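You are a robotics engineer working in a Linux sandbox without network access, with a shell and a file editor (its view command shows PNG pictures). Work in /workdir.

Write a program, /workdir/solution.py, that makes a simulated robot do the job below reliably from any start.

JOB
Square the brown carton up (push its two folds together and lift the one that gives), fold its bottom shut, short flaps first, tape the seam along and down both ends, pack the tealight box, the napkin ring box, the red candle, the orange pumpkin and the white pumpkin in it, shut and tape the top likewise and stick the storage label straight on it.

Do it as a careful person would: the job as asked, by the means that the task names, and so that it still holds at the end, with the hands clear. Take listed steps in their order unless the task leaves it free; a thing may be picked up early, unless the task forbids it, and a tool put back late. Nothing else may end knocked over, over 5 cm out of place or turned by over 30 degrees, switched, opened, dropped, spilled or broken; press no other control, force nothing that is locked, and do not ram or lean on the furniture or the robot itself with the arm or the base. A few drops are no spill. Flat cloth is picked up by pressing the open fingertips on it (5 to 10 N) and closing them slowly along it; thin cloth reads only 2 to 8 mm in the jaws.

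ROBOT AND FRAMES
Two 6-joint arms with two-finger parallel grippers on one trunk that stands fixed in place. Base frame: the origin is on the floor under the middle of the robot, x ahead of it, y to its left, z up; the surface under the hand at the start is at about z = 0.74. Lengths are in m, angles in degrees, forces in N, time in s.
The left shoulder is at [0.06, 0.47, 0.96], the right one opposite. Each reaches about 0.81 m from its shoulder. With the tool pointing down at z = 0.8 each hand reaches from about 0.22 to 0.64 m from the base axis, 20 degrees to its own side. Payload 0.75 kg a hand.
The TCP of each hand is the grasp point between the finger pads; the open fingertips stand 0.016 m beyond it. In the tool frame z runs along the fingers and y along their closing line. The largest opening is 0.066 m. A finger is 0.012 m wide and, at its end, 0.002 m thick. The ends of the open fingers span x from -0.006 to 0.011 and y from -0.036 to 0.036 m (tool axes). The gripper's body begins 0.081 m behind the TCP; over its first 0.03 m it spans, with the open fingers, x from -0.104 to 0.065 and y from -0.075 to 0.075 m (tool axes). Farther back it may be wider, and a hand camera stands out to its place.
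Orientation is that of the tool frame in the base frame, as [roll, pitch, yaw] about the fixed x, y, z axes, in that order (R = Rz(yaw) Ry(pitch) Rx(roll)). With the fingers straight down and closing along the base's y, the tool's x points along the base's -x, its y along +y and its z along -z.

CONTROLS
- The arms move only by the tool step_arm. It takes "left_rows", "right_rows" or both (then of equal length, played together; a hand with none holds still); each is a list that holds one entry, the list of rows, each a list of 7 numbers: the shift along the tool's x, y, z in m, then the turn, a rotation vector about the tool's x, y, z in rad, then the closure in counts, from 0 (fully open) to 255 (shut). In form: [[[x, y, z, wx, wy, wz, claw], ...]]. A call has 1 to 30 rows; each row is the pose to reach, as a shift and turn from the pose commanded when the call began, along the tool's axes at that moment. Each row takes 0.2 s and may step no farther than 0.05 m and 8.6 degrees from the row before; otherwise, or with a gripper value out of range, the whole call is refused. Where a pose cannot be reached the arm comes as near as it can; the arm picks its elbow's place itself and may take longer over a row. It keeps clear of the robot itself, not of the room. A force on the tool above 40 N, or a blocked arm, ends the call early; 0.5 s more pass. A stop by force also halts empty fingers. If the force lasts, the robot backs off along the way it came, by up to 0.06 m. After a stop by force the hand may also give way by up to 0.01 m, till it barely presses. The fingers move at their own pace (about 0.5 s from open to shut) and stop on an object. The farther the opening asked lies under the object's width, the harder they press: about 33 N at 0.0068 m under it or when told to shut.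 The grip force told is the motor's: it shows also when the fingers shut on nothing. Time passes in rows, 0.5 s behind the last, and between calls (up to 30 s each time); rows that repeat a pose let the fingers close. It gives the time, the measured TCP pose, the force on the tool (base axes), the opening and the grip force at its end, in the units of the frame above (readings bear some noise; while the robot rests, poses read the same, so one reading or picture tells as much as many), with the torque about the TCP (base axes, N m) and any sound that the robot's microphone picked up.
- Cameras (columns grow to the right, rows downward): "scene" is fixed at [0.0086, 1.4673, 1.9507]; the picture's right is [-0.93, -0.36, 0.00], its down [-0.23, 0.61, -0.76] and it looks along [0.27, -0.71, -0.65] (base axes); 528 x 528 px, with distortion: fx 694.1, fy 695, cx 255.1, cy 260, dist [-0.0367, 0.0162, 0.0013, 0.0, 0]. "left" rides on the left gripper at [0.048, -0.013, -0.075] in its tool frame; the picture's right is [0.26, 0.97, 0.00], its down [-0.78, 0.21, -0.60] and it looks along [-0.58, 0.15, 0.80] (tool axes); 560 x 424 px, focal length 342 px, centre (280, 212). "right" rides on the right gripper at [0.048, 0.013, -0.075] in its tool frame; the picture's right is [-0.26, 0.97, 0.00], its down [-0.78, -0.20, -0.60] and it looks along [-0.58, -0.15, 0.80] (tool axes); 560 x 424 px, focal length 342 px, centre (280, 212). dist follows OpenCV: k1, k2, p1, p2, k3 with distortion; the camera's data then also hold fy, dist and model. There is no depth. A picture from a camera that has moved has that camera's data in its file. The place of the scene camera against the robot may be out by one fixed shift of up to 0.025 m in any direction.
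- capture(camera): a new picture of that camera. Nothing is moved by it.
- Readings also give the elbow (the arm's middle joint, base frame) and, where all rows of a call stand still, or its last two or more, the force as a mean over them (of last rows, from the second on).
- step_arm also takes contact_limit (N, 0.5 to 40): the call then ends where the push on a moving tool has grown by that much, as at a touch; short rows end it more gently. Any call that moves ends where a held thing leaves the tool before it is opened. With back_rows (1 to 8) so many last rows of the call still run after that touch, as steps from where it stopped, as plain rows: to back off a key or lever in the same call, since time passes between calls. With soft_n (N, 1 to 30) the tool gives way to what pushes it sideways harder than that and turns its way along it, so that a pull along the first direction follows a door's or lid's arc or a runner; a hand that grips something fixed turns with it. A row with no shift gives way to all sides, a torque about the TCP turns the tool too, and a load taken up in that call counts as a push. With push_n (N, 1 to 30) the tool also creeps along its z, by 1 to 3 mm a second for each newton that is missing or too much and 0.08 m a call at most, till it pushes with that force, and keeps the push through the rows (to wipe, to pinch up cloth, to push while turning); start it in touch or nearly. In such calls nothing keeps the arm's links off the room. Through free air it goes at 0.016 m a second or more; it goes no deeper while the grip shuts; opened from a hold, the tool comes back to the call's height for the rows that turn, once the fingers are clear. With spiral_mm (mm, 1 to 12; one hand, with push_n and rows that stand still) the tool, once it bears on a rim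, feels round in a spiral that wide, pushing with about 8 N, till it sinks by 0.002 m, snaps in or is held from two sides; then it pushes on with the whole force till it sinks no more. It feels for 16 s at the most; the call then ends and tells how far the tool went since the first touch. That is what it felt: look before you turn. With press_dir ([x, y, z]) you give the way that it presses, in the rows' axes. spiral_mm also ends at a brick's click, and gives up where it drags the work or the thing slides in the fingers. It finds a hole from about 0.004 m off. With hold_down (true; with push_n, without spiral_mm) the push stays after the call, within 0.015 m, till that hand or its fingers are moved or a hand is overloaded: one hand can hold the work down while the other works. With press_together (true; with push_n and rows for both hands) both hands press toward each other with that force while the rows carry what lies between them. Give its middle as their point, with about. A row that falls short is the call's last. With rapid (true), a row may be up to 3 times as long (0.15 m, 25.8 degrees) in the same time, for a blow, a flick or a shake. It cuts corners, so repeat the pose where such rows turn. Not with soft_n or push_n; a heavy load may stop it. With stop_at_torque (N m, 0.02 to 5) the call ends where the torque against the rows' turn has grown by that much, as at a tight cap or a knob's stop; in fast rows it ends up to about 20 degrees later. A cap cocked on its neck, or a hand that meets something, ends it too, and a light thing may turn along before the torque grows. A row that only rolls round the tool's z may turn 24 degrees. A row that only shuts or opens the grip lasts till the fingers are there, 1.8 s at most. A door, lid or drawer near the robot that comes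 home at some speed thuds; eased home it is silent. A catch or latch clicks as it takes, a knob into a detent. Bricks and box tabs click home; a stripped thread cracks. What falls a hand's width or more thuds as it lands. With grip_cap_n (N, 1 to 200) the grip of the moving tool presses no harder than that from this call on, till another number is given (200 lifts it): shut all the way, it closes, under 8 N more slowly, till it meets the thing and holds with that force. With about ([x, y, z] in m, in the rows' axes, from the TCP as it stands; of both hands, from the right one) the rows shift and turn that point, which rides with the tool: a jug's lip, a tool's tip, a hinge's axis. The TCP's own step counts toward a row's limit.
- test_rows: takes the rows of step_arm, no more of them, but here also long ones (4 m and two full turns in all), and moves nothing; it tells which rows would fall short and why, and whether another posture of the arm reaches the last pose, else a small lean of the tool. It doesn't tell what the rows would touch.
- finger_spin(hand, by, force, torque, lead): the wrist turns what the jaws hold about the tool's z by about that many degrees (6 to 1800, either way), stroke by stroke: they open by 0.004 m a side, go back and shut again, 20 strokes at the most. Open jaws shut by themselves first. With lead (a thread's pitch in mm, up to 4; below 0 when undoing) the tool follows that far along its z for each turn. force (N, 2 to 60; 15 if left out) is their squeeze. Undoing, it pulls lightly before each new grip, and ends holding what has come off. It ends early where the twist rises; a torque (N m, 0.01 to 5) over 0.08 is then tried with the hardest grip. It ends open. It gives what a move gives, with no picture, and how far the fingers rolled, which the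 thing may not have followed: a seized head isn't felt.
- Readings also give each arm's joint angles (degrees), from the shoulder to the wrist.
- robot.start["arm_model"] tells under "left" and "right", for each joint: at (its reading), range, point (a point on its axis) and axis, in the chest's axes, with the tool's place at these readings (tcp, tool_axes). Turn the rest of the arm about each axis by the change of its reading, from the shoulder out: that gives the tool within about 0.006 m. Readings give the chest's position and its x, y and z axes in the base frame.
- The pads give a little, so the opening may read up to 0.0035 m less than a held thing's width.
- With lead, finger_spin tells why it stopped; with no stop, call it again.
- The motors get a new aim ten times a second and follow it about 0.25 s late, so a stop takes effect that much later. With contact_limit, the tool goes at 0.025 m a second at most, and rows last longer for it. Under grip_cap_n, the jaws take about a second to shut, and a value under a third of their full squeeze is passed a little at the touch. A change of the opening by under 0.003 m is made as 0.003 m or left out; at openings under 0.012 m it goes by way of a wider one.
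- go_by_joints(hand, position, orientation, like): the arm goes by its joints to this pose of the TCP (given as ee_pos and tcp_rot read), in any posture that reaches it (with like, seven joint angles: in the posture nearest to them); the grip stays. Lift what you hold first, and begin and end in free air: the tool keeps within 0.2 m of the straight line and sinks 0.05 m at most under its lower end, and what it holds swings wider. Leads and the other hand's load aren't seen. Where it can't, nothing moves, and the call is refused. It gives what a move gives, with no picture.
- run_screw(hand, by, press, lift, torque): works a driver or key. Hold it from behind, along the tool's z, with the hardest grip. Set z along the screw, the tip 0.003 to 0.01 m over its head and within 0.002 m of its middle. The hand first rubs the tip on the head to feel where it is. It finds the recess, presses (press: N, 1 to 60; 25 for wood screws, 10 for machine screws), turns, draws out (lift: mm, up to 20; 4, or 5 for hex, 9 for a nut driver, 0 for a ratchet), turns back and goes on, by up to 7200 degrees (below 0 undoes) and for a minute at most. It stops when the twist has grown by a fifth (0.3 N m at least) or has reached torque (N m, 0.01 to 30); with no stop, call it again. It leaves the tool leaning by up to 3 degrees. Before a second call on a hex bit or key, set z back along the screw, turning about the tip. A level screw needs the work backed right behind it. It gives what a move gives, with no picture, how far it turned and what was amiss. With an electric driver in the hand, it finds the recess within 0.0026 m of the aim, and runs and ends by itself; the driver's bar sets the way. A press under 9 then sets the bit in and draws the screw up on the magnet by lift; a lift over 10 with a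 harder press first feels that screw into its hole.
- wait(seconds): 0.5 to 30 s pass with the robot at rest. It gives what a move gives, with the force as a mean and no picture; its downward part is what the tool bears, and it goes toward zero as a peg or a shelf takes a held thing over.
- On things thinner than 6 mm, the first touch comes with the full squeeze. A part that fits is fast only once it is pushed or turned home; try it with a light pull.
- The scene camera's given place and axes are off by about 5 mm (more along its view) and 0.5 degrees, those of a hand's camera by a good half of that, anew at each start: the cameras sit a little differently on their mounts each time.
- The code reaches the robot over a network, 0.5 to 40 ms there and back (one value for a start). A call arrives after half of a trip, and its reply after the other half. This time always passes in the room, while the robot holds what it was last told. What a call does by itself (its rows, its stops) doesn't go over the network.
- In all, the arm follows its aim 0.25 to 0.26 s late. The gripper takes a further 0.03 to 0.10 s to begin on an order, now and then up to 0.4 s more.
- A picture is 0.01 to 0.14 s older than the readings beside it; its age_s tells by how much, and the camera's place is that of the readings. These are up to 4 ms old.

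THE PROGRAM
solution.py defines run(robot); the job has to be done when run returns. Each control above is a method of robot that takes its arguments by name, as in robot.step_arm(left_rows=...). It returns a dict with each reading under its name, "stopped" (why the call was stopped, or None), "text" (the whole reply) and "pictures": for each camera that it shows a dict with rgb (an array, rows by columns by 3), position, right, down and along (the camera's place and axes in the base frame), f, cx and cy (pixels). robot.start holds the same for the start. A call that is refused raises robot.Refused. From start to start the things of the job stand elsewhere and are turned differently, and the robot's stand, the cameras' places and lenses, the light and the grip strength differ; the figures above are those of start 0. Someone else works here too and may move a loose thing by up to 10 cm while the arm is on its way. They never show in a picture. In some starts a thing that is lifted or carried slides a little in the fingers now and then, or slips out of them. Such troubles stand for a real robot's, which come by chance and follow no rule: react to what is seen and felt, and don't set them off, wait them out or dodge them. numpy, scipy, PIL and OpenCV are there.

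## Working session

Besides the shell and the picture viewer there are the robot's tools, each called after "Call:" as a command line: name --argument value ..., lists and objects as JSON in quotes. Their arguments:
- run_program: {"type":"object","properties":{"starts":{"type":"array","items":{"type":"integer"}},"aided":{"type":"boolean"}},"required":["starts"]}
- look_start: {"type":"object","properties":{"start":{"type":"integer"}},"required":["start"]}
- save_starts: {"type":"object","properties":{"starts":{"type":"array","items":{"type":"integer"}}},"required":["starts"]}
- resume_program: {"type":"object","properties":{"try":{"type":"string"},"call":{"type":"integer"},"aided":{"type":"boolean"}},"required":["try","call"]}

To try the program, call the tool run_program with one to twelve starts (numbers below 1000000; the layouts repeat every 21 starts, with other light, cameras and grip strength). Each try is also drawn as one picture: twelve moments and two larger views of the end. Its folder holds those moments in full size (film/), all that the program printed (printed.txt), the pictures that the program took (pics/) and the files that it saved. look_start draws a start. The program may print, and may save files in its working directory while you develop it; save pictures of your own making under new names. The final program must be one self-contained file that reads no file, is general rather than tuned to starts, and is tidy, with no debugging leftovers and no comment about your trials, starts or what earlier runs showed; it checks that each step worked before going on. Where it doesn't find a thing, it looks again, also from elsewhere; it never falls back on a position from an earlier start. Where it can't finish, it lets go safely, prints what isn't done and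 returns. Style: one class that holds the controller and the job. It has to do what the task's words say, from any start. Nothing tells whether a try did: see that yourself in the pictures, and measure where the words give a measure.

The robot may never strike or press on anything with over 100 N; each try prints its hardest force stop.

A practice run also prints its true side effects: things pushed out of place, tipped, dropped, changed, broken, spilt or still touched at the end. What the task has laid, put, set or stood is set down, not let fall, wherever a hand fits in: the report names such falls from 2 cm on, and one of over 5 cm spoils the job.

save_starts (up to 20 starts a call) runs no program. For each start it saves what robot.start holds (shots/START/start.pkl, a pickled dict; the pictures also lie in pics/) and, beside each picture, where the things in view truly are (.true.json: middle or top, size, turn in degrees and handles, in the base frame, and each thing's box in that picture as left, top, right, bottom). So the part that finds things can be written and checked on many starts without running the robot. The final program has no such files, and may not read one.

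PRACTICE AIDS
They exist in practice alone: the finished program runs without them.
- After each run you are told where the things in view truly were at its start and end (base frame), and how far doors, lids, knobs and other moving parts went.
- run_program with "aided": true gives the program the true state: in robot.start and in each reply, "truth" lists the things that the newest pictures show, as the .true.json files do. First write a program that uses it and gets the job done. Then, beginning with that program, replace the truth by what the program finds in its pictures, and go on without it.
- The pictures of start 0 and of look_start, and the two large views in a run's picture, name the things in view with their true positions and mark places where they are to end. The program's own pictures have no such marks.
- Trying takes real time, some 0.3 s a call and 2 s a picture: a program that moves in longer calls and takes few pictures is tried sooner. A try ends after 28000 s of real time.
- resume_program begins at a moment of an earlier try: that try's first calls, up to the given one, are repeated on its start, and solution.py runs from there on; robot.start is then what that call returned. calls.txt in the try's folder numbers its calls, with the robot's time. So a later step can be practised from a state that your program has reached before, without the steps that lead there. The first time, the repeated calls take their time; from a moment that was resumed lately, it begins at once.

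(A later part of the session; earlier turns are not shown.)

View /workdir/runs/070_start13/film.png

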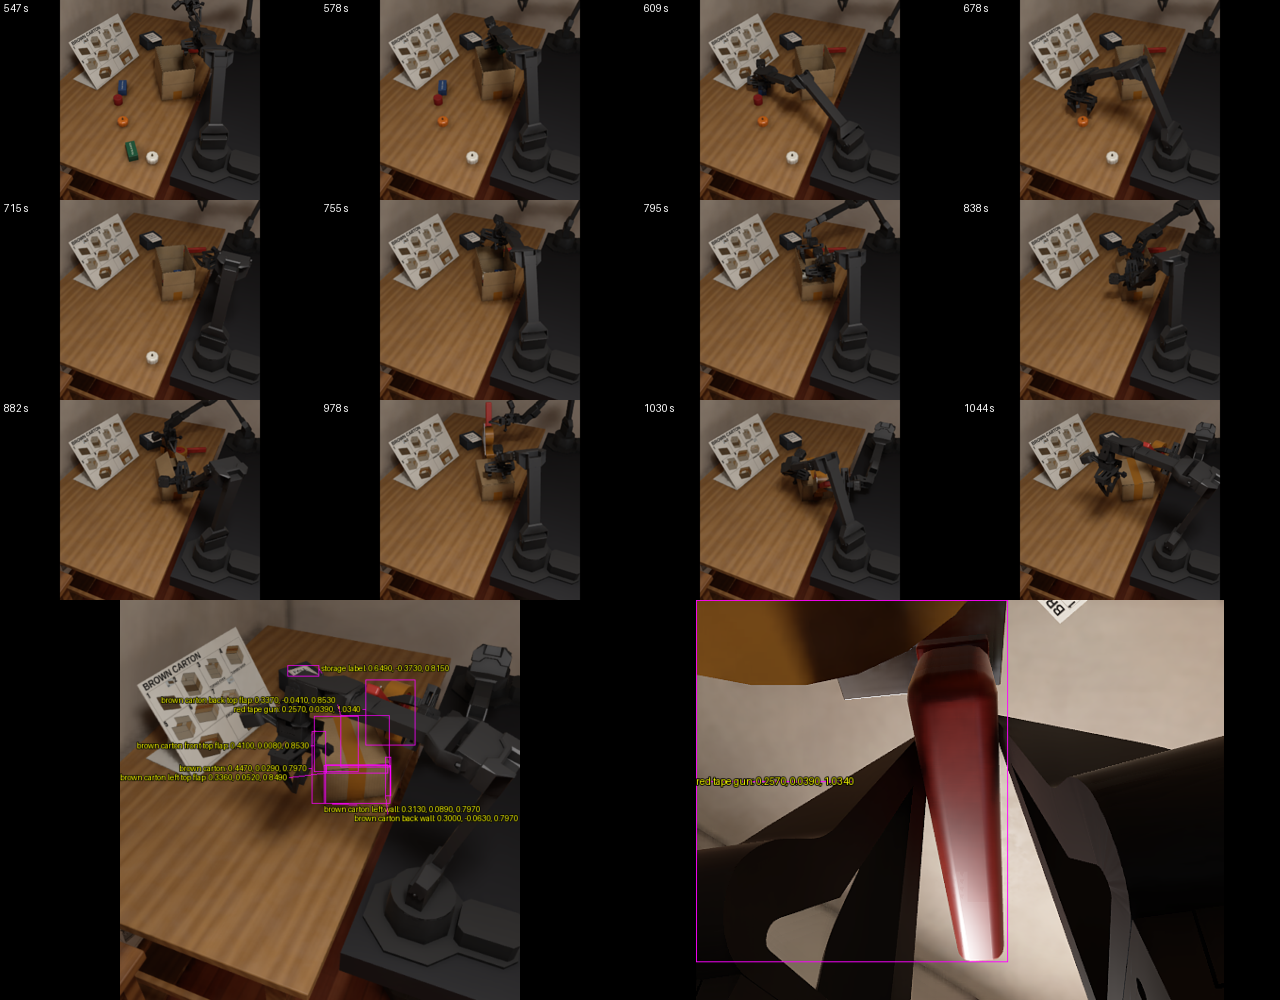

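```bash
cd /workdir && wc -l src/*.py dev/*.py && cat src/00_head.py src/10_ctrl.py
```

```text
   241 src/00_head.py
   392 src/10_ctrl.py
   116 src/15_plan.py
   111 src/20_calib.py
   195 src/30_see.py
    60 src/35_things.py
   325 src/40_carton.py
   181 src/50_tape.py
   112 src/60_pack.py
    74 src/70_label.py
    12 src/90_job.py
    81 dev/ba0.py
    45 dev/ba1.py
     6 dev/build.py
    67 dev/design_survey.py
    35 dev/dry.py
     7 dev/ed.py
    15 dev/geo.py
    11 dev/go.py
   103 dev/h.py
  1819 dev/job.py
    36 dev/kin.py
    27 dev/layouts.py
    15 dev/mont.py
    10 dev/off.py
    56 dev/sim.py
    21 dev/sim_stubs.py
     6 dev/t_spot.py
    36 dev/views.py
    33 dev/x_long.py
     8 dev/x_pack.py
    34 dev/x_stand.py
    27 dev/x_turn.py
  4317 total
"""Erect, tape, pack, close and label a carton with two arms."""
import itertools
import re
from types import SimpleNamespace

import cv2
import numpy as np
from scipy import ndimage, optimize
from scipy.spatial.transform import Rotation

HANDS = ("left", "right")
SIDE = {"left": -1.0, "right": 1.0}
OTHER = {"left": "right", "right": "left"}
TABLE = 0.74
X, Y, Z = np.eye(3)

# The arms: links, joint ranges and how their soft servos trail a command.
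SHOULDER = {"left": np.array([0.06, 0.47, 0.96]), "right": np.array([0.06, -0.47, 0.96])}
UPPER_ARM = np.array([0.0595, 0.0, 0.3])
FOREARM = 0.3
WRIST_TO_TCP = 0.1997
TIP = 0.016
JOINT_RANGE = np.radians([[-175, 175], [-104, 70], [2, 178], [-175, 175], [-105, 126], [-175, 175]])
STIFFNESS = np.array([43.0, 265.0, 227.0, 78.0, 37.0, 10.4])
SAG_PER_NM = np.radians([0.0, 0.149, 0.156, 0.65, 0.3, 2.8])
FRICTION = np.radians([0.1, 0.116, 0.42, 0.12, 0.19, 0.2])
FRICTION_PER_NM = np.radians([0.0, 0.093, 0.0, 0.0, 0.0, 0.0])
MOST_LAG = 0.047
MOST_LIFT = 11.2
ROW_TIME = 0.2
OPEN, SHUT = 0, 255

# The hand behind its fingers, as blocks in the tool frame: rail, two cameras and wrist.
HAND_BLOCKS = [((-0.02, -0.077, -0.095), (0.02, 0.077, -0.07)), ((0.02, -0.03, -0.1), (0.065, 0.03, -0.07)),
               ((-0.115, -0.03, -0.135), (-0.02, 0.03, -0.088)), ((-0.04, -0.04, -0.23), (0.04, 0.04, -0.095))]

# The carton: from its middle to the long and short walls and to their creases; its flaps and card.
HALF = (0.087, 0.122)
CREASE = (0.056, 0.052)
FLAP = 0.0855
CARD = 0.004
FLOOR = 0.008

# The folds of the flat carton, from the middle of its lower long wall, and the spots of the hands that bear on them.
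FOLD = {"left": 0.12, "right": -0.29}
FOLD_TIP = {"left": np.array([-0.005, 0.0, TIP]), "right": np.array([0.002, -0.012, TIP])}
FOLD_JAWS = {"left": 0.066, "right": 0.024}
FINGER_BACK = np.array([0.002, 0.015, TIP - 0.03])

# Where the carton best stands, and the farthest places, about its foot, to which the work takes the wrists.
WORK_PLACE = np.array([0.38, -0.02])
FAR_WRISTS = [("left", (0, 0.03, 0.3)), ("right", (0, -0.35, 0.2)), ("right", (-0.21, 0.17, 0.38))]

# Shares of a model's edges that are found in the pictures when it fits well, and at the least.
GOOD_FIT, FAIR_FIT = 0.4, 0.35

# Joint angles (degrees) at which a hand rests, and from which it looks over the table.
REST = (10, -15, 105, 0, 90, 10)
SURVEY = [(20, 5, 95, 0, 95, 20), (0, 15, 100, 65, 75, 20), (25, 30, 50, 50, 70, 105), (45, 10, 65, 10, 85, 140),
          (45, 10, 90, -25, 115, -35), (30, 25, 60, -35, 100, -55), (50, 15, 80, -55, 55, -100),
          (35, -10, 120, -50, 75, -80), (35, -15, 105, 5, 105, -10)]


class Unfinished(Exception):
    """A step of the job could not be done."""


def closure(width):
    """The gripper's counts for an opening."""
    return 255 * (1 - width / 0.066)


def unit(v):
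    v = np.asarray(v, float)
    return v / np.linalg.norm(v, axis=-1, keepdims=True)


def turn(axis, degrees):
    """Rotation matrix about an axis."""
    return cv2.Rodrigues(np.asarray(axis, float) * np.radians(degrees))[0]


def pose(position=(0, 0, 0), rotation=None):
    out = np.eye(4)
    out[:3, 3] = position
    if rotation is not None:
        out[:3, :3] = rotation
    return out


def inverse(frame):
    return pose(-frame[:3, :3].T @ frame[:3, 3], frame[:3, :3].T)


def apply(frame, points):
    return np.asarray(points, float) @ frame[:3, :3].T + frame[:3, 3]


def rotvec(rotation):
    return Rotation.from_matrix(rotation).as_rotvec()


def blend(a, b, share):
    """The pose a share of the way from a to b."""
    swing = cv2.Rodrigues(rotvec(a[:3, :3].T @ b[:3, :3]) * share)[0]
    return pose(a[:3, 3] + share * (b[:3, 3] - a[:3, 3]), a[:3, :3] @ swing)


def gap(a, b):
    """Distance (m) and angle (degrees) between two poses."""
    return (np.linalg.norm(a[:3, 3] - b[:3, 3]),
            np.degrees(np.linalg.norm(rotvec(a[:3, :3].T @ b[:3, :3]))))


def aim(along, jaws):
    """Tool rotation with the fingers along one direction and closing as nearly as can be along another."""
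    z = unit(along)
    x = unit(np.cross(jaws, z))
    return np.column_stack([x, np.cross(z, x), z])


def at_tip(point, rotation, tip=TIP * Z):
    """Tool pose that puts the middle between the fingertips, or another spot of the tool, at a point."""
    return pose(np.asarray(point, float) - rotation @ tip, rotation)


def arm_chain(hand, q):
    """Points and axes of the six joints, and the tool's pose."""
    s, deg = SIDE[hand], np.degrees(q)
    r1 = turn(Z, s * deg[0])
    r2 = r1 @ turn(Y, deg[1])
    r3 = r2 @ turn(Y, deg[2])
    r4 = r3 @ turn(Z, s * deg[3])
    r5 = r4 @ turn(Y, deg[4])
    shoulder = SHOULDER[hand]
    elbow = shoulder + r2 @ UPPER_ARM
    wrist = elbow + FOREARM * r3[:, 2]
    points = np.array([shoulder, shoulder, elbow, wrist, wrist, wrist])
    axes = np.array([s * Z, r1[:, 1], r1[:, 1], s * r3[:, 2], r4[:, 1], s * r5[:, 2]])
    return points, axes, pose(wrist + WRIST_TO_TCP * r5[:, 2], r5 @ turn(Z, s * deg[5]))


def arm_postures(hand, tool):
    """The two sets of joint angles that give a tool pose, and how far inside its reach the wrist is."""
    s = SIDE[hand]
    w = tool[:3, 3] - WRIST_TO_TCP * tool[:3, 2] - SHOULDER[hand]
    upper, crook = np.linalg.norm(UPPER_ARM), np.arctan2(UPPER_ARM[0], UPPER_ARM[2])
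    bend = np.arccos(np.clip((w @ w - upper ** 2 - FOREARM ** 2) / (2 * upper * FOREARM), -1, 1))
    q1 = np.arctan2(w[1], w[0])
    q2 = (np.arctan2(np.hypot(w[0], w[1]), w[2]) - crook
          - np.arctan2(FOREARM * np.sin(bend), upper + FOREARM * np.cos(bend)))
    q3 = bend + crook
    rest = (turn(Z, np.degrees(q1)) @ turn(Y, np.degrees(q2 + q3))).T @ tool[:3, :3]
    postures = []
    for flip in (1, -1):
        q4 = np.arctan2(flip * rest[1, 2], flip * rest[0, 2])
        q5 = flip * np.arccos(np.clip(rest[2, 2], -1, 1))
        roll = (turn(Z, np.degrees(q4)) @ turn(Y, np.degrees(q5))).T @ rest
        postures.append(np.array([s * q1, q2, q3, s * q4, q5, s * np.arctan2(roll[1, 0], roll[0, 0])]))
    return postures, upper + FOREARM - np.linalg.norm(w)


def nearest_posture(hand, tool, near):
    postures, spare = arm_postures(hand, tool)
    return min(postures, key=lambda q: np.abs(q - near).sum()), spare


def in_range(q, margin=0.0):
    return bool((q > JOINT_RANGE[:, 0] + margin).all() and (q < JOINT_RANGE[:, 1] - margin).all())


def stages(route, pace):
    """Postures in even steps along a route of postures, without its first."""
    steps = []
    for start, end in zip(route, route[1:]):
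        change = np.abs(end - start)
        count = max(change.sum() / 0.33, change @ [0.6, 0.6, 0.4, 0.15, 0.2, 0.0] / 0.08) / pace
        steps += list(np.linspace(start, end, int(count) + 2)[1:])
    return steps


def levers(hand, q, point):
    """How a point of the tool moves with each joint."""
    points, axes, tool = arm_chain(hand, q)
    return np.cross(axes, apply(tool, point) - points)


def weight_torques(hand, q, load=None):
    """Torque of the links' weight, and of a load (mass, place in the tool frame), at each joint."""
    points, axes, tool = arm_chain(hand, q)
    masses = [(0.79, points[1] + 0.69 * (points[2] - points[1]), 2),
              (0.73, points[2] + 0.625 * (points[3] - points[2]), 3),
              (0.75, apply(tool, [-0.008, 0.0, -0.105]), 6)]
    if load is not None:
        masses.append((load[0], apply(tool, load[1]), 6))
    torques = np.zeros(6)
    for mass, place, joints in masses:
        lever = place - points[:joints]
        torques[:joints] += 9.81 * mass * (axes[:joints, 1] * lever[:, 0] - axes[:joints, 0] * lever[:, 1])
    return torques


def camera_mount(hand):
    """Nominal pose of a hand's camera in its tool frame."""
    s = SIDE[hand]
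    return pose([0.048, 0.0136 * s, -0.0748], aim([-0.5768, -0.1525 * s, 0.8025], [-0.7757, -0.2057 * s, -0.5966]))


def small_motion(shift, swing):
    return pose(shift, cv2.Rodrigues(np.asarray(swing, float))[0])


def robust_step(misses, x, width):
    """One step of a fit of values x, each expected within about one of zero, that discounts misses beyond a width."""
    miss = misses(x)
    slope = np.column_stack([(misses(x + 1e-3 * e) - miss) / 1e-3 for e in np.eye(len(x))])
    weight = 0.5 / (1 + (miss / width) ** 2) ** 2 / width ** 2
    doubt = np.linalg.inv(slope.T @ (slope * weight[:, None]) + np.eye(len(x)))
    return x - doubt @ (slope.T @ (weight * miss) + x), doubt


def project(view, points):
    """Pixels at which points show in a view, and their depths."""
    local = apply(inverse(view.frame), points)
    depth = local[..., 2]
    flat = local[..., :2] / np.maximum(depth, 1e-3)[..., None]
    return flat * view.f + view.centre, depth


def sight(view, pixels):
    """Unit rays through pixels, in the camera's axes."""
    flat = (np.asarray(pixels, float) - view.centre) / view.f
    return unit(np.concatenate([flat, np.ones_like(flat[..., :1])], axis=-1))


def on_level(view, pixels, height):
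    """Where the rays through pixels meet a level plane."""
    rays = sight(view, pixels) @ view.frame[:3, :3].T
    return view.frame[:3, 3] + rays * ((height - view.frame[2, 3]) / rays[..., 2:])


def block_points(low, high, step=0.008):
    """Points all over the faces of an upright block."""
    grid = np.stack(np.meshgrid(*[np.linspace(a, b, int(np.ceil((b - a) / step)) + 1) for a, b in zip(low, high)]), -1)
    grid = grid.reshape(-1, 3)
    return grid[(np.isclose(grid, low) | np.isclose(grid, high)).any(1)]


def block(frame, low, high):
    """A solid: the frame at its middle and its half sizes."""
    low, high = np.asarray(low, float), np.asarray(high, float)
    return frame @ pose((low + high) / 2), (high - low) / 2


def clearance(points, solids, enough=0.05):
    """Least distance from points to solids, up to what is enough; below zero where a point lies inside one.

    A solid with only two half sizes is an upright cylinder.
    """
    least = enough
    low, high = points.min(0), points.max(0)
    for frame, half in solids:
        if np.linalg.norm(np.clip(frame[:3, 3], low, high) - frame[:3, 3]) > np.linalg.norm(half) + max(least, 0):
            continue
        local = (points - frame[:3, 3]) @ frame[:3, :3]
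        if len(half) == 2:
            local = np.column_stack([np.hypot(local[:, 0], local[:, 1]), local[:, 2]])
        beyond = np.abs(local) - half
        beyond = beyond[(beyond < least).all(1)]
        if len(beyond):
            least = min(least, (np.linalg.norm(np.maximum(beyond, 0), axis=1) + np.minimum(beyond.max(1), 0)).min())
    return least


def finger_points(width):
    """Points on the two tapering fingers, in the tool frame."""
    back, across, outer, side = np.reshape(np.meshgrid(np.arange(0, 0.088, 0.007), (-1, 0, 1), (0, 1), (-1, 1)), (4, -1))
    wide, thick = np.interp(back, [0, 0.056], [0.006, 0.027]), np.interp(back, [0, 0.056], [0.003, 0.025])
    return np.column_stack([0.002 + across * wide, side * (width / 2 + outer * thick), TIP - back])


HAND_POINTS = np.vstack([block_points(low, high, 0.016) for low, high in HAND_BLOCKS])


def carton_at(frame, skew=0.0, upper=(0, 0, 0, 0), lower=(0, 0, 0, 0)):
    """A state of the carton: y runs along its seam, z toward its upper flaps, and sides count from +x round z."""
    return SimpleNamespace(frame=frame, skew=skew, upper=np.array(upper, float), lower=np.array(lower, float))


def lying_carton(floor, opening):
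    """The carton lying on a long wall, whose middle is floor, and opened by so many degrees."""
    middle = CARD * Z + turn(X, 90 - opening) @ Z * (HALF[0] - CARD / 2)
    return carton_at(floor @ pose(middle, turn(Y, -90)), opening - 90)


def wall_frame(carton, side):
    """Frame in the middle of a wall, with x out of it."""
    inner = turn(Z, 90 * side + carton.skew * (1 - side % 2)) @ X * (HALF[side % 2] - CARD / 2)
    return carton.frame @ pose(inner, turn(Z, 90 * side + carton.skew * (side % 2))) @ pose(X * CARD / 2)


def flap_frame(carton, side, angle, end=1):
    """Frame on a flap's crease, with z along the flap and x out of its outer face."""
    return wall_frame(carton, side) @ pose(rotation=turn(X, 90 - 90 * end)) @ pose(CREASE[side % 2] * Z, turn(Y, -angle))


def carton_solids(carton):
    """The four walls, four upper and four lower flaps."""
    sizes = [np.array([CARD / 2, HALF[1 - side % 2] - CARD / 2, CREASE[side % 2]]) for side in range(4)]
    solids = [(wall_frame(carton, side), size) for side, size in enumerate(sizes)]
    for end, angles in ((1, carton.upper), (-1, carton.lower)):
        solids += [(flap_frame(carton, side, angle, end) @ pose(Z * FLAP / 2), np.array([CARD / 2, sizes[side][1] - 0.002, FLAP / 2]))
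                   for side, angle in enumerate(angles)]
    return solids


def hidden(eye, points, solids):
    """Which points are hidden from an eye by solids."""
    out = np.zeros(len(points), bool)
    for frame, half in solids:
        start, way = apply(inverse(frame), eye), (points - eye) @ frame[:3, :3] + 1e-12
        shares = np.sort([(half - 0.0003 - start) / way, (0.0003 - half - start) / way], axis=0)
        out |= np.maximum(shares[0].max(1), 0) < np.minimum(shares[1].min(1), 1)
    return out


def along_lines(vertices, lines, step):
    """Spots at even steps along lines between vertices: the line of each, and its share of the way."""
    counts = np.round(np.linalg.norm(vertices[lines[:, 0]] - vertices[lines[:, 1]], axis=1) / step).astype(int)
    return np.repeat(lines, counts, axis=0), np.concatenate([(np.arange(count) + 0.5) / count for count in counts])[:, None]


def corners(low, high):
    return np.array(list(itertools.product(*zip(low, high))))


def lathe(profile, middle=(0, 0)):
    """Points on a round body, given by radii and heights."""
    return np.array([(middle[0] + radius * np.cos(a), middle[1] + radius * np.sin(a), height)
                     for radius, height in profile for a in np.arange(24) * np.pi / 12])


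BLOCK_EDGES = np.array([(k, k | bit) for k in range(8) for bit in (1, 2, 4) if not k & bit])

# Colours against the table's, in logs: red over green, blue over green, and green from darkest to lightest.
COLOURS = {"wood": [(0.02, -0.04, -1.2, 0.4), (-0.07, 0.1, -1.2, 0.5), (0.1, -0.13, -1.2, -0.1), (0.18, -0.13, -1.5, -0.4),
< truncated lines 382-393 >
          "napkin ring box": [(("blue",), corners((-0.045, -0.0225, -0.02), (0.045, 0.0225, 0.02)))],
          "red candle": [(("red",), lathe([(0.024, -0.019), (0.024, 0.019)]))],
          "orange pumpkin": [(("orange",), PUMPKIN)],
          "white pumpkin": [(("white",), PUMPKIN)],
          LABEL: [(("white",), corners((-0.057, -0.038, 0), (0.057, 0.038, 0)))],
          GUN: [(("red",), corners((-0.047, -0.0105, -0.014), (0.081, 0.0105, 0.014))),
                (("red",), lathe([(0.037, 0.024)], (0.137, 0.027))),
                (("red", "orange"), lathe([(0.0535, -0.024), (0.0535, 0.024)], (0.137, 0.027)))]}
REST_HEIGHT = {"tealight box": 0.018, "napkin ring box": 0.02, "red candle": 0.019, "orange pumpkin": 0.019,
               "white pumpkin": 0.019, LABEL: 0.075, GUN: 0.029}
ITEMS = ("tealight box", "napkin ring box", "red candle", "orange pumpkin", "white pumpkin")
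SEARCH = 50
DROOP = 12
ROUND = ("red candle", "orange pumpkin", "white pumpkin")
ROLLER, ROLLER_RADIUS = np.array([0.243, -0.032, 0.0]), 0.012
GUN_GRIP = pose([0.0595, 0, 0.009], aim(-Z, -Y))
GUN_ROLLS = list(itertools.product((55, 40, 25), (0, 3, 5, 7, 9, 11)))

# How well a thing's colours have to match its shape, at the least.
LEAST_MATCH = {GUN: 0.9, LABEL: 0.15, "white pumpkin": 0.25}


def thing_solids(name, frame):
    """Solids round a loose thing."""
    solids = []
    for _, points in SHAPES[name]:
        middle, half = block(frame, points.min(0), points.max(0))
        solids.append((middle, half if len(points) == 8 else half[1:]))
    if name == GUN:
        solids[1] = block(frame, [0.17, -0.03, -0.028], [0.225, 0.02, 0.025])
        solids.append((frame @ pose([0.236, -0.026, 0]), np.array([0.021, 0.028])))
    return solids


class CartonPacker:
    """Drives the two arms through the job."""

    def __init__(self, robot):
        self.robot = robot
        self.dice = np.random.default_rng(0)
        self.things = {}
        self.fixtures = [block(np.eye(4), [-0.3, -0.62, 0], [0.15, 0.62, 0.85])]
        self.fixtures += [(pose(shoulder - 0.06 * Z), np.array([0.09, 0.11])) for shoulder in SHOULDER.values()]
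        self.heard = ""
        self.carton = None
        self.gun_place = None
        self.table_edge = 0.2
        self.arms = {}
        for hand in HANDS:
            q = np.radians(np.delete(robot.start[f"{hand}_joint angles"], 2))
            self.arms[hand] = SimpleNamespace(
                read=q, goal=q, asked=q, sent=None, lean=np.zeros(6), trim=np.zeros(6), claw=OPEN, load=None,
                push=np.zeros(3), point=TIP * Z, holds=None, grip=None, wood=None,
                offsets=np.zeros(6), base=np.eye(4), mount=camera_mount(hand), width=0.066, force=np.zeros(3))
        self.note(robot.start)

    # ---------------------------------------------------------------- the controller

    def note(self, reply):
        """Take over the readings of a reply."""
        self.reply = reply
        self.heard += " ".join(line for line in reply["text"].splitlines() if line.startswith("heard"))
        for hand, arm in self.arms.items():
            rotation = Rotation.from_euler("xyz", reply[f"{hand}_tcp_rot"], degrees=True).as_matrix()
            told = np.radians(np.delete(reply[f"{hand}_joint angles"], 2))
            fine = nearest_posture(hand, pose(reply[f"{hand}_ee_pos"], rotation), told)[0]
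            arm.read = fine if np.abs(fine - told).max() < 0.004 else told
            arm.width = reply[f"{hand}_width"]
            arm.force = np.array(reply[f"{hand}_force"])
        return reply

    def tool_at(self, hand, q):
        """True pose of the tool at these joint readings."""
        arm = self.arms[hand]
        return arm.base @ arm_chain(hand, q + arm.offsets)[2]

    def tool(self, hand):
        return self.tool_at(hand, self.arms[hand].read)

    def goal(self, hand):
        return self.tool_at(hand, self.arms[hand].goal)

    def postures(self, hand, tool, margin=0.03):
        """Joint readings at which the tool truly has a pose."""
        arm = self.arms[hand]
        postures, spare = arm_postures(hand, inverse(arm.base) @ tool)
        return [q - arm.offsets for q in postures if spare > margin / 5 and in_range(q - arm.offsets, margin)]

    def posture(self, hand, tool, near, margin=0.01):
        """Joint readings, close to given ones, at which the tool has a pose.

        The tool may lean a little aside: where the wrist is nearly straight, so that the forearm need not spin round,
        and where the shoulder cannot raise the arm.
        """
        arm = self.arms[hand]
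        wanted, last = inverse(arm.base) @ tool, near + arm.offsets
        q, spare = nearest_posture(hand, wanted, last)
        free = np.ones(6)
        play = np.arcsin(min(1, np.interp(abs(q[4]), [0.2, 0.42], [0.15, 0]) / (abs(q[4]) + 1e-6)))
        if play:
            q, free[3] = q + np.clip((last - q)[3], -play, play) * np.array([0, 0, 0, 1, 0, -1]), 0
        if q[1] < last[1] and self.stalls(hand, near):
            q[1], free[1] = last[1], 0
        for _ in range(0 if free.all() else 5):
            _, axes, now = arm_chain(hand, q)
            miss = np.r_[apply(wanted, arm.point) - apply(now, arm.point), 0.01 * rotvec(wanted[:3, :3] @ now[:3, :3].T)]
            q += np.linalg.lstsq(np.hstack([levers(hand, q, arm.point), 0.01 * axes]).T * free, miss, rcond=None)[0]
        if spare < margin / 5 or not in_range(q - arm.offsets, margin):
            raise Unfinished(f"the {hand} hand cannot reach {np.round(tool[:3, 3], 3)}")
        return q - arm.offsets

    def stalls(self, hand, q):
        """Whether an arm and its load are stretched too far out for the shoulder to raise them."""
        return self.arms[hand].load is not None and weight_torques(hand, q, self.arms[hand].load)[1] > MOST_LIFT

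    def command(self, hand, q):
        """The pose to ask for so that the soft joints, with their sag and friction, arrive at q."""
        arm = self.arms[hand]
        arm.lean = np.clip(arm.lean + (q - arm.goal) / np.radians(0.08), -1, 1)
        arm.goal = q
        torques = weight_torques(hand, q, arm.load)
        lead = (FRICTION + FRICTION_PER_NM * np.abs(torques)) * arm.lean - SAG_PER_NM * torques
        strain = levers(hand, q, arm.point) @ arm.push / STIFFNESS
        lead += strain / max(1, np.linalg.norm(strain @ levers(hand, q, TIP * Z)) / MOST_LAG)
        arm.asked = q + lead + arm.trim
        return arm_chain(hand, arm.asked)[2]

    def jump(self, hand, q):
        """Go to a posture by an absolute command, which also pins down what the robot was last told."""
        arm = self.arms[hand]
        asked = self.command(hand, q)
        self.note(self.robot.go_by_joints(
            hand=hand, position=asked[:3, 3].tolist(), like=np.degrees(np.insert(q, 2, 0)).tolist(),
            orientation=Rotation.from_matrix(asked[:3, :3]).as_euler("xyz", degrees=True).tolist()))
        arm.sent = asked

    def play(self, tracks, pushes=None, jolts=2, **options):
        """Run joint tracks (hand -> postures, one a row) together.

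        pushes gives the forces that hands are to exert by the last row, and from then on.
        jolts is how often the move is taken up again after a stop by force at a hand that pushes on purpose.
        """
        count = max(len(track) for track in tracks.values())
        ramps = {hand: np.linspace(arm.push, (pushes or {}).get(hand, arm.push), count + 1)[1:] for hand, arm in self.arms.items()}
        steps = {hand: np.pad(tracks.get(hand, [arm.goal]), ((0, count), (0, 0)), "edge")[:count] for hand, arm in self.arms.items()}
        for first in range(0, count, 30):
            rows = {f"{hand}_rows": [self.rows(hand, steps[hand][first:first + 30], ramps[hand][first:])] for hand in tracks}
            reply = self.note(self.robot.step_arm(**rows, rapid=True, **options))
            if reply["stopped"] or "out of reach" in reply["text"]:
                self.relax()
                jolt = re.search(r"row (\d+) \((left|right) hand\): the force", reply["stopped"] or "")
                if not (jolts and jolt and ramps[jolt[2]].any()):
                    raise Unfinished(f"a move fell short: {reply['stopped'] or 'out of reach'}")
                row = first + int(jolt[1]) - 1
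                self.play({hand: np.linspace(arm.goal, steps[hand][row], 5) for hand, arm in self.arms.items()},
                          {hand: ramps[hand][row] * (0.8 if hand == jolt[2] else 1) for hand in HANDS}, jolts - 1)
                return self.play({hand: steps[hand][row:] for hand in tracks}, pushes, jolts - 1, **options)

    def rows(self, hand, track, pushes):
        """The rows that lead a hand along a track while it exerts these forces."""
        arm, rows = self.arms[hand], []
        origin = inverse(arm.sent)
        for q, arm.push in zip(track, pushes):
            arm.sent = self.command(hand, q)
            step = origin @ arm.sent
            rows.append([*step[:3, 3].tolist(), *rotvec(step[:3, :3]).tolist(), arm.claw])
        return rows

    def relax(self):
        """Let both hands stay where they are, without pushing."""
        for hand, arm in self.arms.items():
            arm.goal, arm.lean, arm.push = arm.read, np.zeros(6), np.zeros(3)
            self.jump(hand, arm.read)

    def track(self, starts, paths, speed, spin, margin=0.01):
        """Joint tracks that lead the tools from postures along straight lines through poses, in step with each other."""
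        last = {hand: self.tool_at(hand, q) for hand, q in starts.items()}
        tracks = {hand: [q] for hand, q in starts.items()}
        for k in range(max(len(path) for path in paths.values())):
            ends = {hand: path[min(k, len(path) - 1)] for hand, path in paths.items()}
            time = max(np.max(np.divide(gap(last[hand], end), (speed, spin))) for hand, end in ends.items())
            done, shares = 0, list(np.linspace(1, 0, int(time / ROW_TIME - 1e-6) + 1, endpoint=False))
            while shares:
                row = {hand: self.posture(hand, blend(last[hand], end, shares[-1]), tracks[hand][-1], margin)
                       for hand, end in ends.items()}
                if all(np.abs(q - tracks[hand][-1]).max() < 0.28 for hand, q in row.items()):
                    done = shares.pop()
                    for hand, q in row.items():
                        tracks[hand].append(q)
                elif shares[-1] - done > 1e-4:
                    shares.append((shares[-1] + done) / 2)
                else:
                    raise Unfinished("a wrist cannot follow its way")
            last = ends
        return {hand: track[1:] for hand, track in tracks.items()}

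    def move(self, speed=0.15, spin=50, exact=False, pushes=None, **paths):
        """Move hands through true tool poses, as in move(left=pose, right=[pose, pose])."""
        paths = {hand: [path] if isinstance(path, np.ndarray) else list(path) for hand, path in paths.items()}
        self.play(self.track({hand: self.arms[hand].goal for hand in paths}, paths, speed, spin), pushes)
        if exact:
            self.settle(*paths)

    def swing(self, **routes):
        """Move hands through free air by turning their joints evenly from posture to posture."""
        tracks = {}
        for hand, route in routes.items():
            arm = self.arms[hand]
            arm.trim, arm.push = np.zeros(6), np.zeros(3)
            tracks[hand] = stages([arm.goal, *route], 0.5 if arm.holds else 1.0)
        self.play(tracks)

    def settle(self, *hands, tolerance=0.0015):
        """In free air, trim the command till the tools are where they are meant to be."""
        for _ in range(3):
            off = [hand for hand in hands
                   if gap(self.tool(hand), self.goal(hand))[0] > tolerance and not self.stalls(hand, self.arms[hand].goal)]
            if not off:
                return
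            for hand in off:
                arm = self.arms[hand]
                error = arm.goal - arm.read
                arm.trim = arm.trim + np.clip(error, -0.03, 0.03) * np.where(error * arm.lean > 0, 0.9, 0.3)
                arm.lean = np.clip(arm.lean + error / np.radians(0.15), -1, 1)
            self.play({hand: [self.arms[hand].goal] for hand in off})

    def claw(self, rows=3, cap=None, **closures):
        """Set grippers, as in claw(left=SHUT)."""
        for hand, closure in closures.items():
            self.arms[hand].claw = float(closure)
        options = {} if cap is None else {"grip_cap_n": cap}
        self.play({hand: [self.arms[hand].goal] * rows for hand in closures}, **options)

    def press(self, rows=3, **forces):
        """Change the forces that hands exert where they are, as in press(left=-5 * Z)."""
        self.play({hand: [self.arms[hand].goal] * rows for hand in forces}, forces)

    def feel(self, way, most, *hands):
        """Move hands along a way in small steps, till each is held back by what it touches."""
        for _ in range(int(most / 0.003)):
            self.move(**{hand: self.shifted(hand, 0.003 * way) for hand in hands})
            hands = [hand for hand in hands if (self.goal(hand) - self.tool(hand))[:3, 3] @ way < 0.0035]
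            if not hands:
                return
        raise Unfinished(f"the {hands[0]} hand touches nothing")

    def felt(self, hand):
        """Force on a hand's working point, from how far its joints are pushed off their command."""
        arm = self.arms[hand]
        torques = weight_torques(hand, arm.read, arm.load)
        doubt = FRICTION + FRICTION_PER_NM * np.abs(torques)
        off = (arm.read - arm.asked - SAG_PER_NM * torques) / doubt
        give = levers(hand, arm.read, arm.point) / (STIFFNESS * doubt)[:, None]
        return np.linalg.solve(give.T @ give + np.eye(3) / 15 ** 2, give.T @ off)

    def arm_solids(self, hand, q=None):
        """Blocks round an arm, its hand and what it holds."""
        arm = self.arms[hand]
        joints, _, tool = arm_chain(hand, (arm.read if q is None else q) + arm.offsets)
        links = [block(pose(a, aim(b - a, np.cross(Z, joints[3] - joints[0]))), [-0.035, -0.035, -0.03], [0.035, 0.035, 0.32])
                 for a, b in (joints[1:3], joints[2:4])]
        fingers = [block(tool, [0.002 - wide, -arm.width / 2 - wide, TIP - far], [0.002 + wide, arm.width / 2 + wide, TIP - near])
                   for near, far, wide in ((0, 0.02, 0.01), (0.02, 0.04, 0.018), (0.04, 0.086, 0.026))]
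        return links + fingers + [block(tool, *ends) for ends in HAND_BLOCKS] + (
            thing_solids(arm.holds, tool @ arm.grip) if arm.holds else [])

    def shifted(self, hand, shift):
        return pose(shift) @ self.goal(hand)

    def pause(self, seconds):
        self.note(self.robot.wait(seconds=seconds))

    def tip(self, hand):
        """Where a hand's working point is."""
        return apply(self.tool(hand), self.arms[hand].point)
```

```bash
cd /workdir && cat src/15_plan.py src/35_things.py src/90_job.py
```

```text
    # ---------------------------------------------------------------- planning moves

    def room(self, *without):
        """Solids of the furniture, the loose things and the carton, but for those named."""
        solids = [] if "table" in without else [block(np.eye(4), [0, -1, 0], [1.2, 1, TABLE])]
        solids += self.fixtures
        for name, frame in self.things.items():
            if name not in without:
                solids += thing_solids(name, frame)
        return solids + ([] if "carton" in without or not self.carton else carton_solids(self.carton))

    def margin(self, hand, q, solids, width=0.066):
        """How far an arm, its hand and what it holds keep from solids in a posture."""
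        arm = self.arms[hand]
        joints, tool = arm_chain(hand, q + arm.offsets)[0], self.tool_at(hand, q)
        points = [apply(tool, HAND_POINTS), apply(tool, finger_points(width))]
        if arm.holds:
            points += [apply(frame, block_points(-half, half, 0.025) if len(half) == 3 else lathe([half, half * [1, -1]]))
                       for frame, half in thing_solids(arm.holds, tool @ arm.grip)]
        upper_arm = pose((joints[1] + joints[2]) / 2, aim(joints[2] - joints[1], X + Y)), np.array([0.05, 0.15])
        return min(clearance(np.vstack(points), [*solids, upper_arm]), clearance(np.linspace(joints[2], joints[3], 12), solids, 0.085) - 0.035)

    def route(self, hand, target):
        """Postures by way of which an arm gets to a target posture clear of everything."""
        start = self.arms[hand].goal
        behind = block(pose([0.69, 0.1, TABLE], turn(Y, 38)), [0, -0.45, 0.12], [0.2, 0.45, 0.45])
        groups = [self.room(), self.arm_solids(OTHER[hand]), [behind]]
        needs = [min(0.03, self.margin(hand, start, solids), self.margin(hand, target, solids)) - 0.004 for solids in groups]
        for tried in range(400):
            pulls = self.dice.uniform(0, min(1.0, 0.15 + tried / 30), (2, 1)) * [self.dice.uniform(), 1, 1, 0, 0, 0]
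            ends = np.array([start, target])
            vias = ends + pulls * (np.radians([5, -25, 80, 0, 0, 0]) - ends) + self.dice.normal(0, min(0.6, tried / 100), (2, 6))
            route = [*vias, target] if tried else [target]
            steps = stages([start, *route], 0.4)
            if all(in_range(q, 0.01) and q[2] > 0.25 for q in route) and all(
                    self.margin(hand, q, solids) > need for q in self.dice.permutation(steps) for solids, need in zip(groups, needs)):
                return route
        raise Unfinished(f"the {hand} arm finds no free way")

    def travel(self, hand, q):
        self.swing(**{hand: self.route(hand, q)})

    def follow(self, hand, q, path):
        """Postures along a path of poses, beginning with q at the first; None if the arm cannot follow."""
        try:
            return self.track({hand: q}, {hand: path}, 0.15, 50, 0.03)[hand]
        except Unfinished:
            return None

    def best(self, hand, path_of, options, solids, width=0.066, enough=0.015):
        """The option whose path a hand can follow with most room, the earlier ones being preferred.

        Gives the option, the posture to begin in and the room; None if there is no path to follow.
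        """
        best, top = None, -np.inf
        for rank, option in enumerate(options):
            liking = -0.005 * rank / len(options)
            if top > enough + liking - 1e-4:
                break
            path = path_of(*option)
            if not all(self.postures(hand, tool) for tool in path):
                continue
            for q in self.postures(hand, path[0]):
                chain = self.follow(hand, q, path)
                if chain:
                    room = min(self.margin(hand, step, solids, width) for step in chain)
                    straight = max(0, 0.3 - min(abs(step[4]) for step in chain))
                    merit = min(room, enough) + liking - straight / 40 - 1e-6 * np.abs(q - self.arms[hand].goal).sum()
                    if merit > top:
                        best, top = SimpleNamespace(option=option, path=path, posture=q, room=room), merit
        return best

    def can(self, *choices):
        """Whether there is room for the best of some choices."""
        found = self.best(*choices)
        return found is not None and found.room > -0.004

    def plan(self, hand, path_of, options=((),), solids=(), width=0.066):
        """Like best, where the job cannot go on without a path."""
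        found = self.best(hand, path_of, options, solids, width)
        if found is None or found.room < -0.012:
            raise Unfinished(f"the {hand} hand has no {'room' if found else 'reach'} for its {path_of.__name__}")
        self.say("plan", hand, path_of.__name__, [o for o in found.option if np.ndim(o) < 2], round(found.room * 1e3))
        return found

    def begin(self, hand, path_of, options=((),), solids=(), width=0.066):
        """Plan a path and bring the hand to its beginning."""
        found = self.plan(hand, path_of, options, solids, width)
        self.travel(hand, found.posture)
        return found

    def rest(self, *hands):
        for hand in hands:
            self.travel(hand, np.radians(REST))

    def aim_camera(self, hand, target, bearing=0, slope=55, distance=0.35):
        """Bring a hand's camera to face a target, from a bearing beside the way to its shoulder."""
        arm = self.arms[hand]
        home = unit((SHOULDER[hand] - target) * [1, 1, 0])
        solids = self.room() + self.arm_solids(OTHER[hand])
        choices = []
        for aside, lower, farther, roll in itertools.product((0, -20, 20, -40, 40), (0, -12, 12), (0, 0.06), range(0, 360, 45)):
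            way = turn(Z, bearing + aside) @ turn(np.cross(home, Z), slope - lower) @ home
            tool = pose(target + (distance + farther) * way, aim(-way, home) @ turn(Z, roll)) @ inverse(arm.mount)
            choices += [(np.abs(q - arm.goal).sum() + abs(aside) / 8 + abs(lower) / 6 + 30 * farther, q)
                        for q in self.postures(hand, tool, 0.1)]
        for _, q in sorted(choices, key=lambda choice: choice[0]):
            if self.margin(hand, q, solids) > 0.035:
                return self.travel(hand, q)
        raise Unfinished(f"the {hand} camera cannot be brought to face {np.round(target, 2)}")

    def view_of(self, hand, target, *where):
        self.aim_camera(hand, target, *where)
        self.pause(0.5)
        return self.look(hand)

    # ---------------------------------------------------------------- taking things

    def resting(self, name, frame):
        """Where a thing comes to rest under a frame: on the table, or on the carton's floor."""
        frame = pose([*frame[:2, 3], TABLE + REST_HEIGHT[name]], aim(Z, frame[:3, 1]))
        return pose(FLOOR * self.inside(frame) * Z) @ frame

    def recognise(self, name, views, near=None, within=0.13):
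        """Note where a thing lies, if the views show it clearly."""
        frame, match = self.spot(name, views, near, within)
        frame, quality = self.fit_thing(name, views, self.resting(name, frame))
        self.report_thing(name, frame, match, quality)
        if match > LEAST_MATCH.get(name, 0.4) and quality > 0.25:
            self.things[name] = frame
            return True
        return False

    def locate(self, hand, name):
        """Look for a thing where it was last seen, then from other sides, then all over the table."""
        last = self.things.get(name)
        views = []
        for where in ((0, 62, 0.3), (35, 55, 0.38), (-35, 55, 0.38)) if last is not None else ():
            views.append(self.view_of(hand, apply(last, SHAPES[name][-1][1].mean(0)), *where))
            if self.recognise(name, views, last):
                return
        self.rest(OTHER[hand])
        views = [self.view_of(hand, np.array([x, -SIDE[hand] * y, TABLE]), 0, 62, 0.4)
                 for x, y in ((0.35, 0.45), (0.58, 0.42), (0.58, 0.15), (0.35, 0.15))]
        if not self.recognise(name, views):
            raise Unfinished(f"the {name} is not to be seen")

    def come_to(self, hand, name, approach):
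        """Find a thing and approach it, again if it has moved meanwhile; gives the plan that approach() made."""
        for _ in range(3):
            self.locate(hand, name)
            plan = approach()
            self.settle(hand)
            frame, quality = self.fit_thing(name, [self.look(hand)], self.things[name])
            self.report_thing(name, frame, 0, quality)
            if quality > 0.25 and gap(frame, self.things[name])[0] < 0.008:
                return plan
        raise Unfinished(f"the {name} does not stay where it is seen")

    def grasp(self, hand, name, force, widths):
        """Shut a hand on a thing, which has to be within these widths."""
        arm = self.arms[hand]
        self.claw(6, force, **{hand: SHUT})
        self.say("grasp", name, arm.width, self.reply[f"{hand}_finger_force"])
        if not widths[0] < arm.width < widths[1]:
            self.claw(**{hand: OPEN})
            raise Unfinished(f"the fingers miss the {name}")
        arm.holds, arm.grip = name, inverse(self.tool(hand)) @ self.things.pop(name)

    def release(self, hand, width=0.066):
        """Open a hand, and note where what it held now lies."""
        arm = self.arms[hand]
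        self.things[arm.holds] = self.resting(arm.holds, self.tool(hand) @ arm.grip)
        arm.holds, arm.load, arm.point = None, None, TIP * Z
        self.claw(3, 200, **{hand: closure(width)})

    # ---------------------------------------------------------------- the job

    def take_stock(self, views=None):
        """Calibrate the arms and find everything on the table."""
        views = views or self.survey()
        self.balance_colours(views)
        self.table_edge = self.find_table_edge(views)
        self.carton = self.fit_carton(views, lying_carton(self.spot_flat_carton(views), 2), 0.004, 1, 0, 0)[0]
        for name in (GUN, LABEL) + ITEMS:
            self.things[name] = self.fit_thing(name, views, self.spot(name, views)[0])[0]
        self.fixtures.append(block(self.things[LABEL], [-0.034, -0.061, -0.075], [0.086, 0.061, 0]))
```

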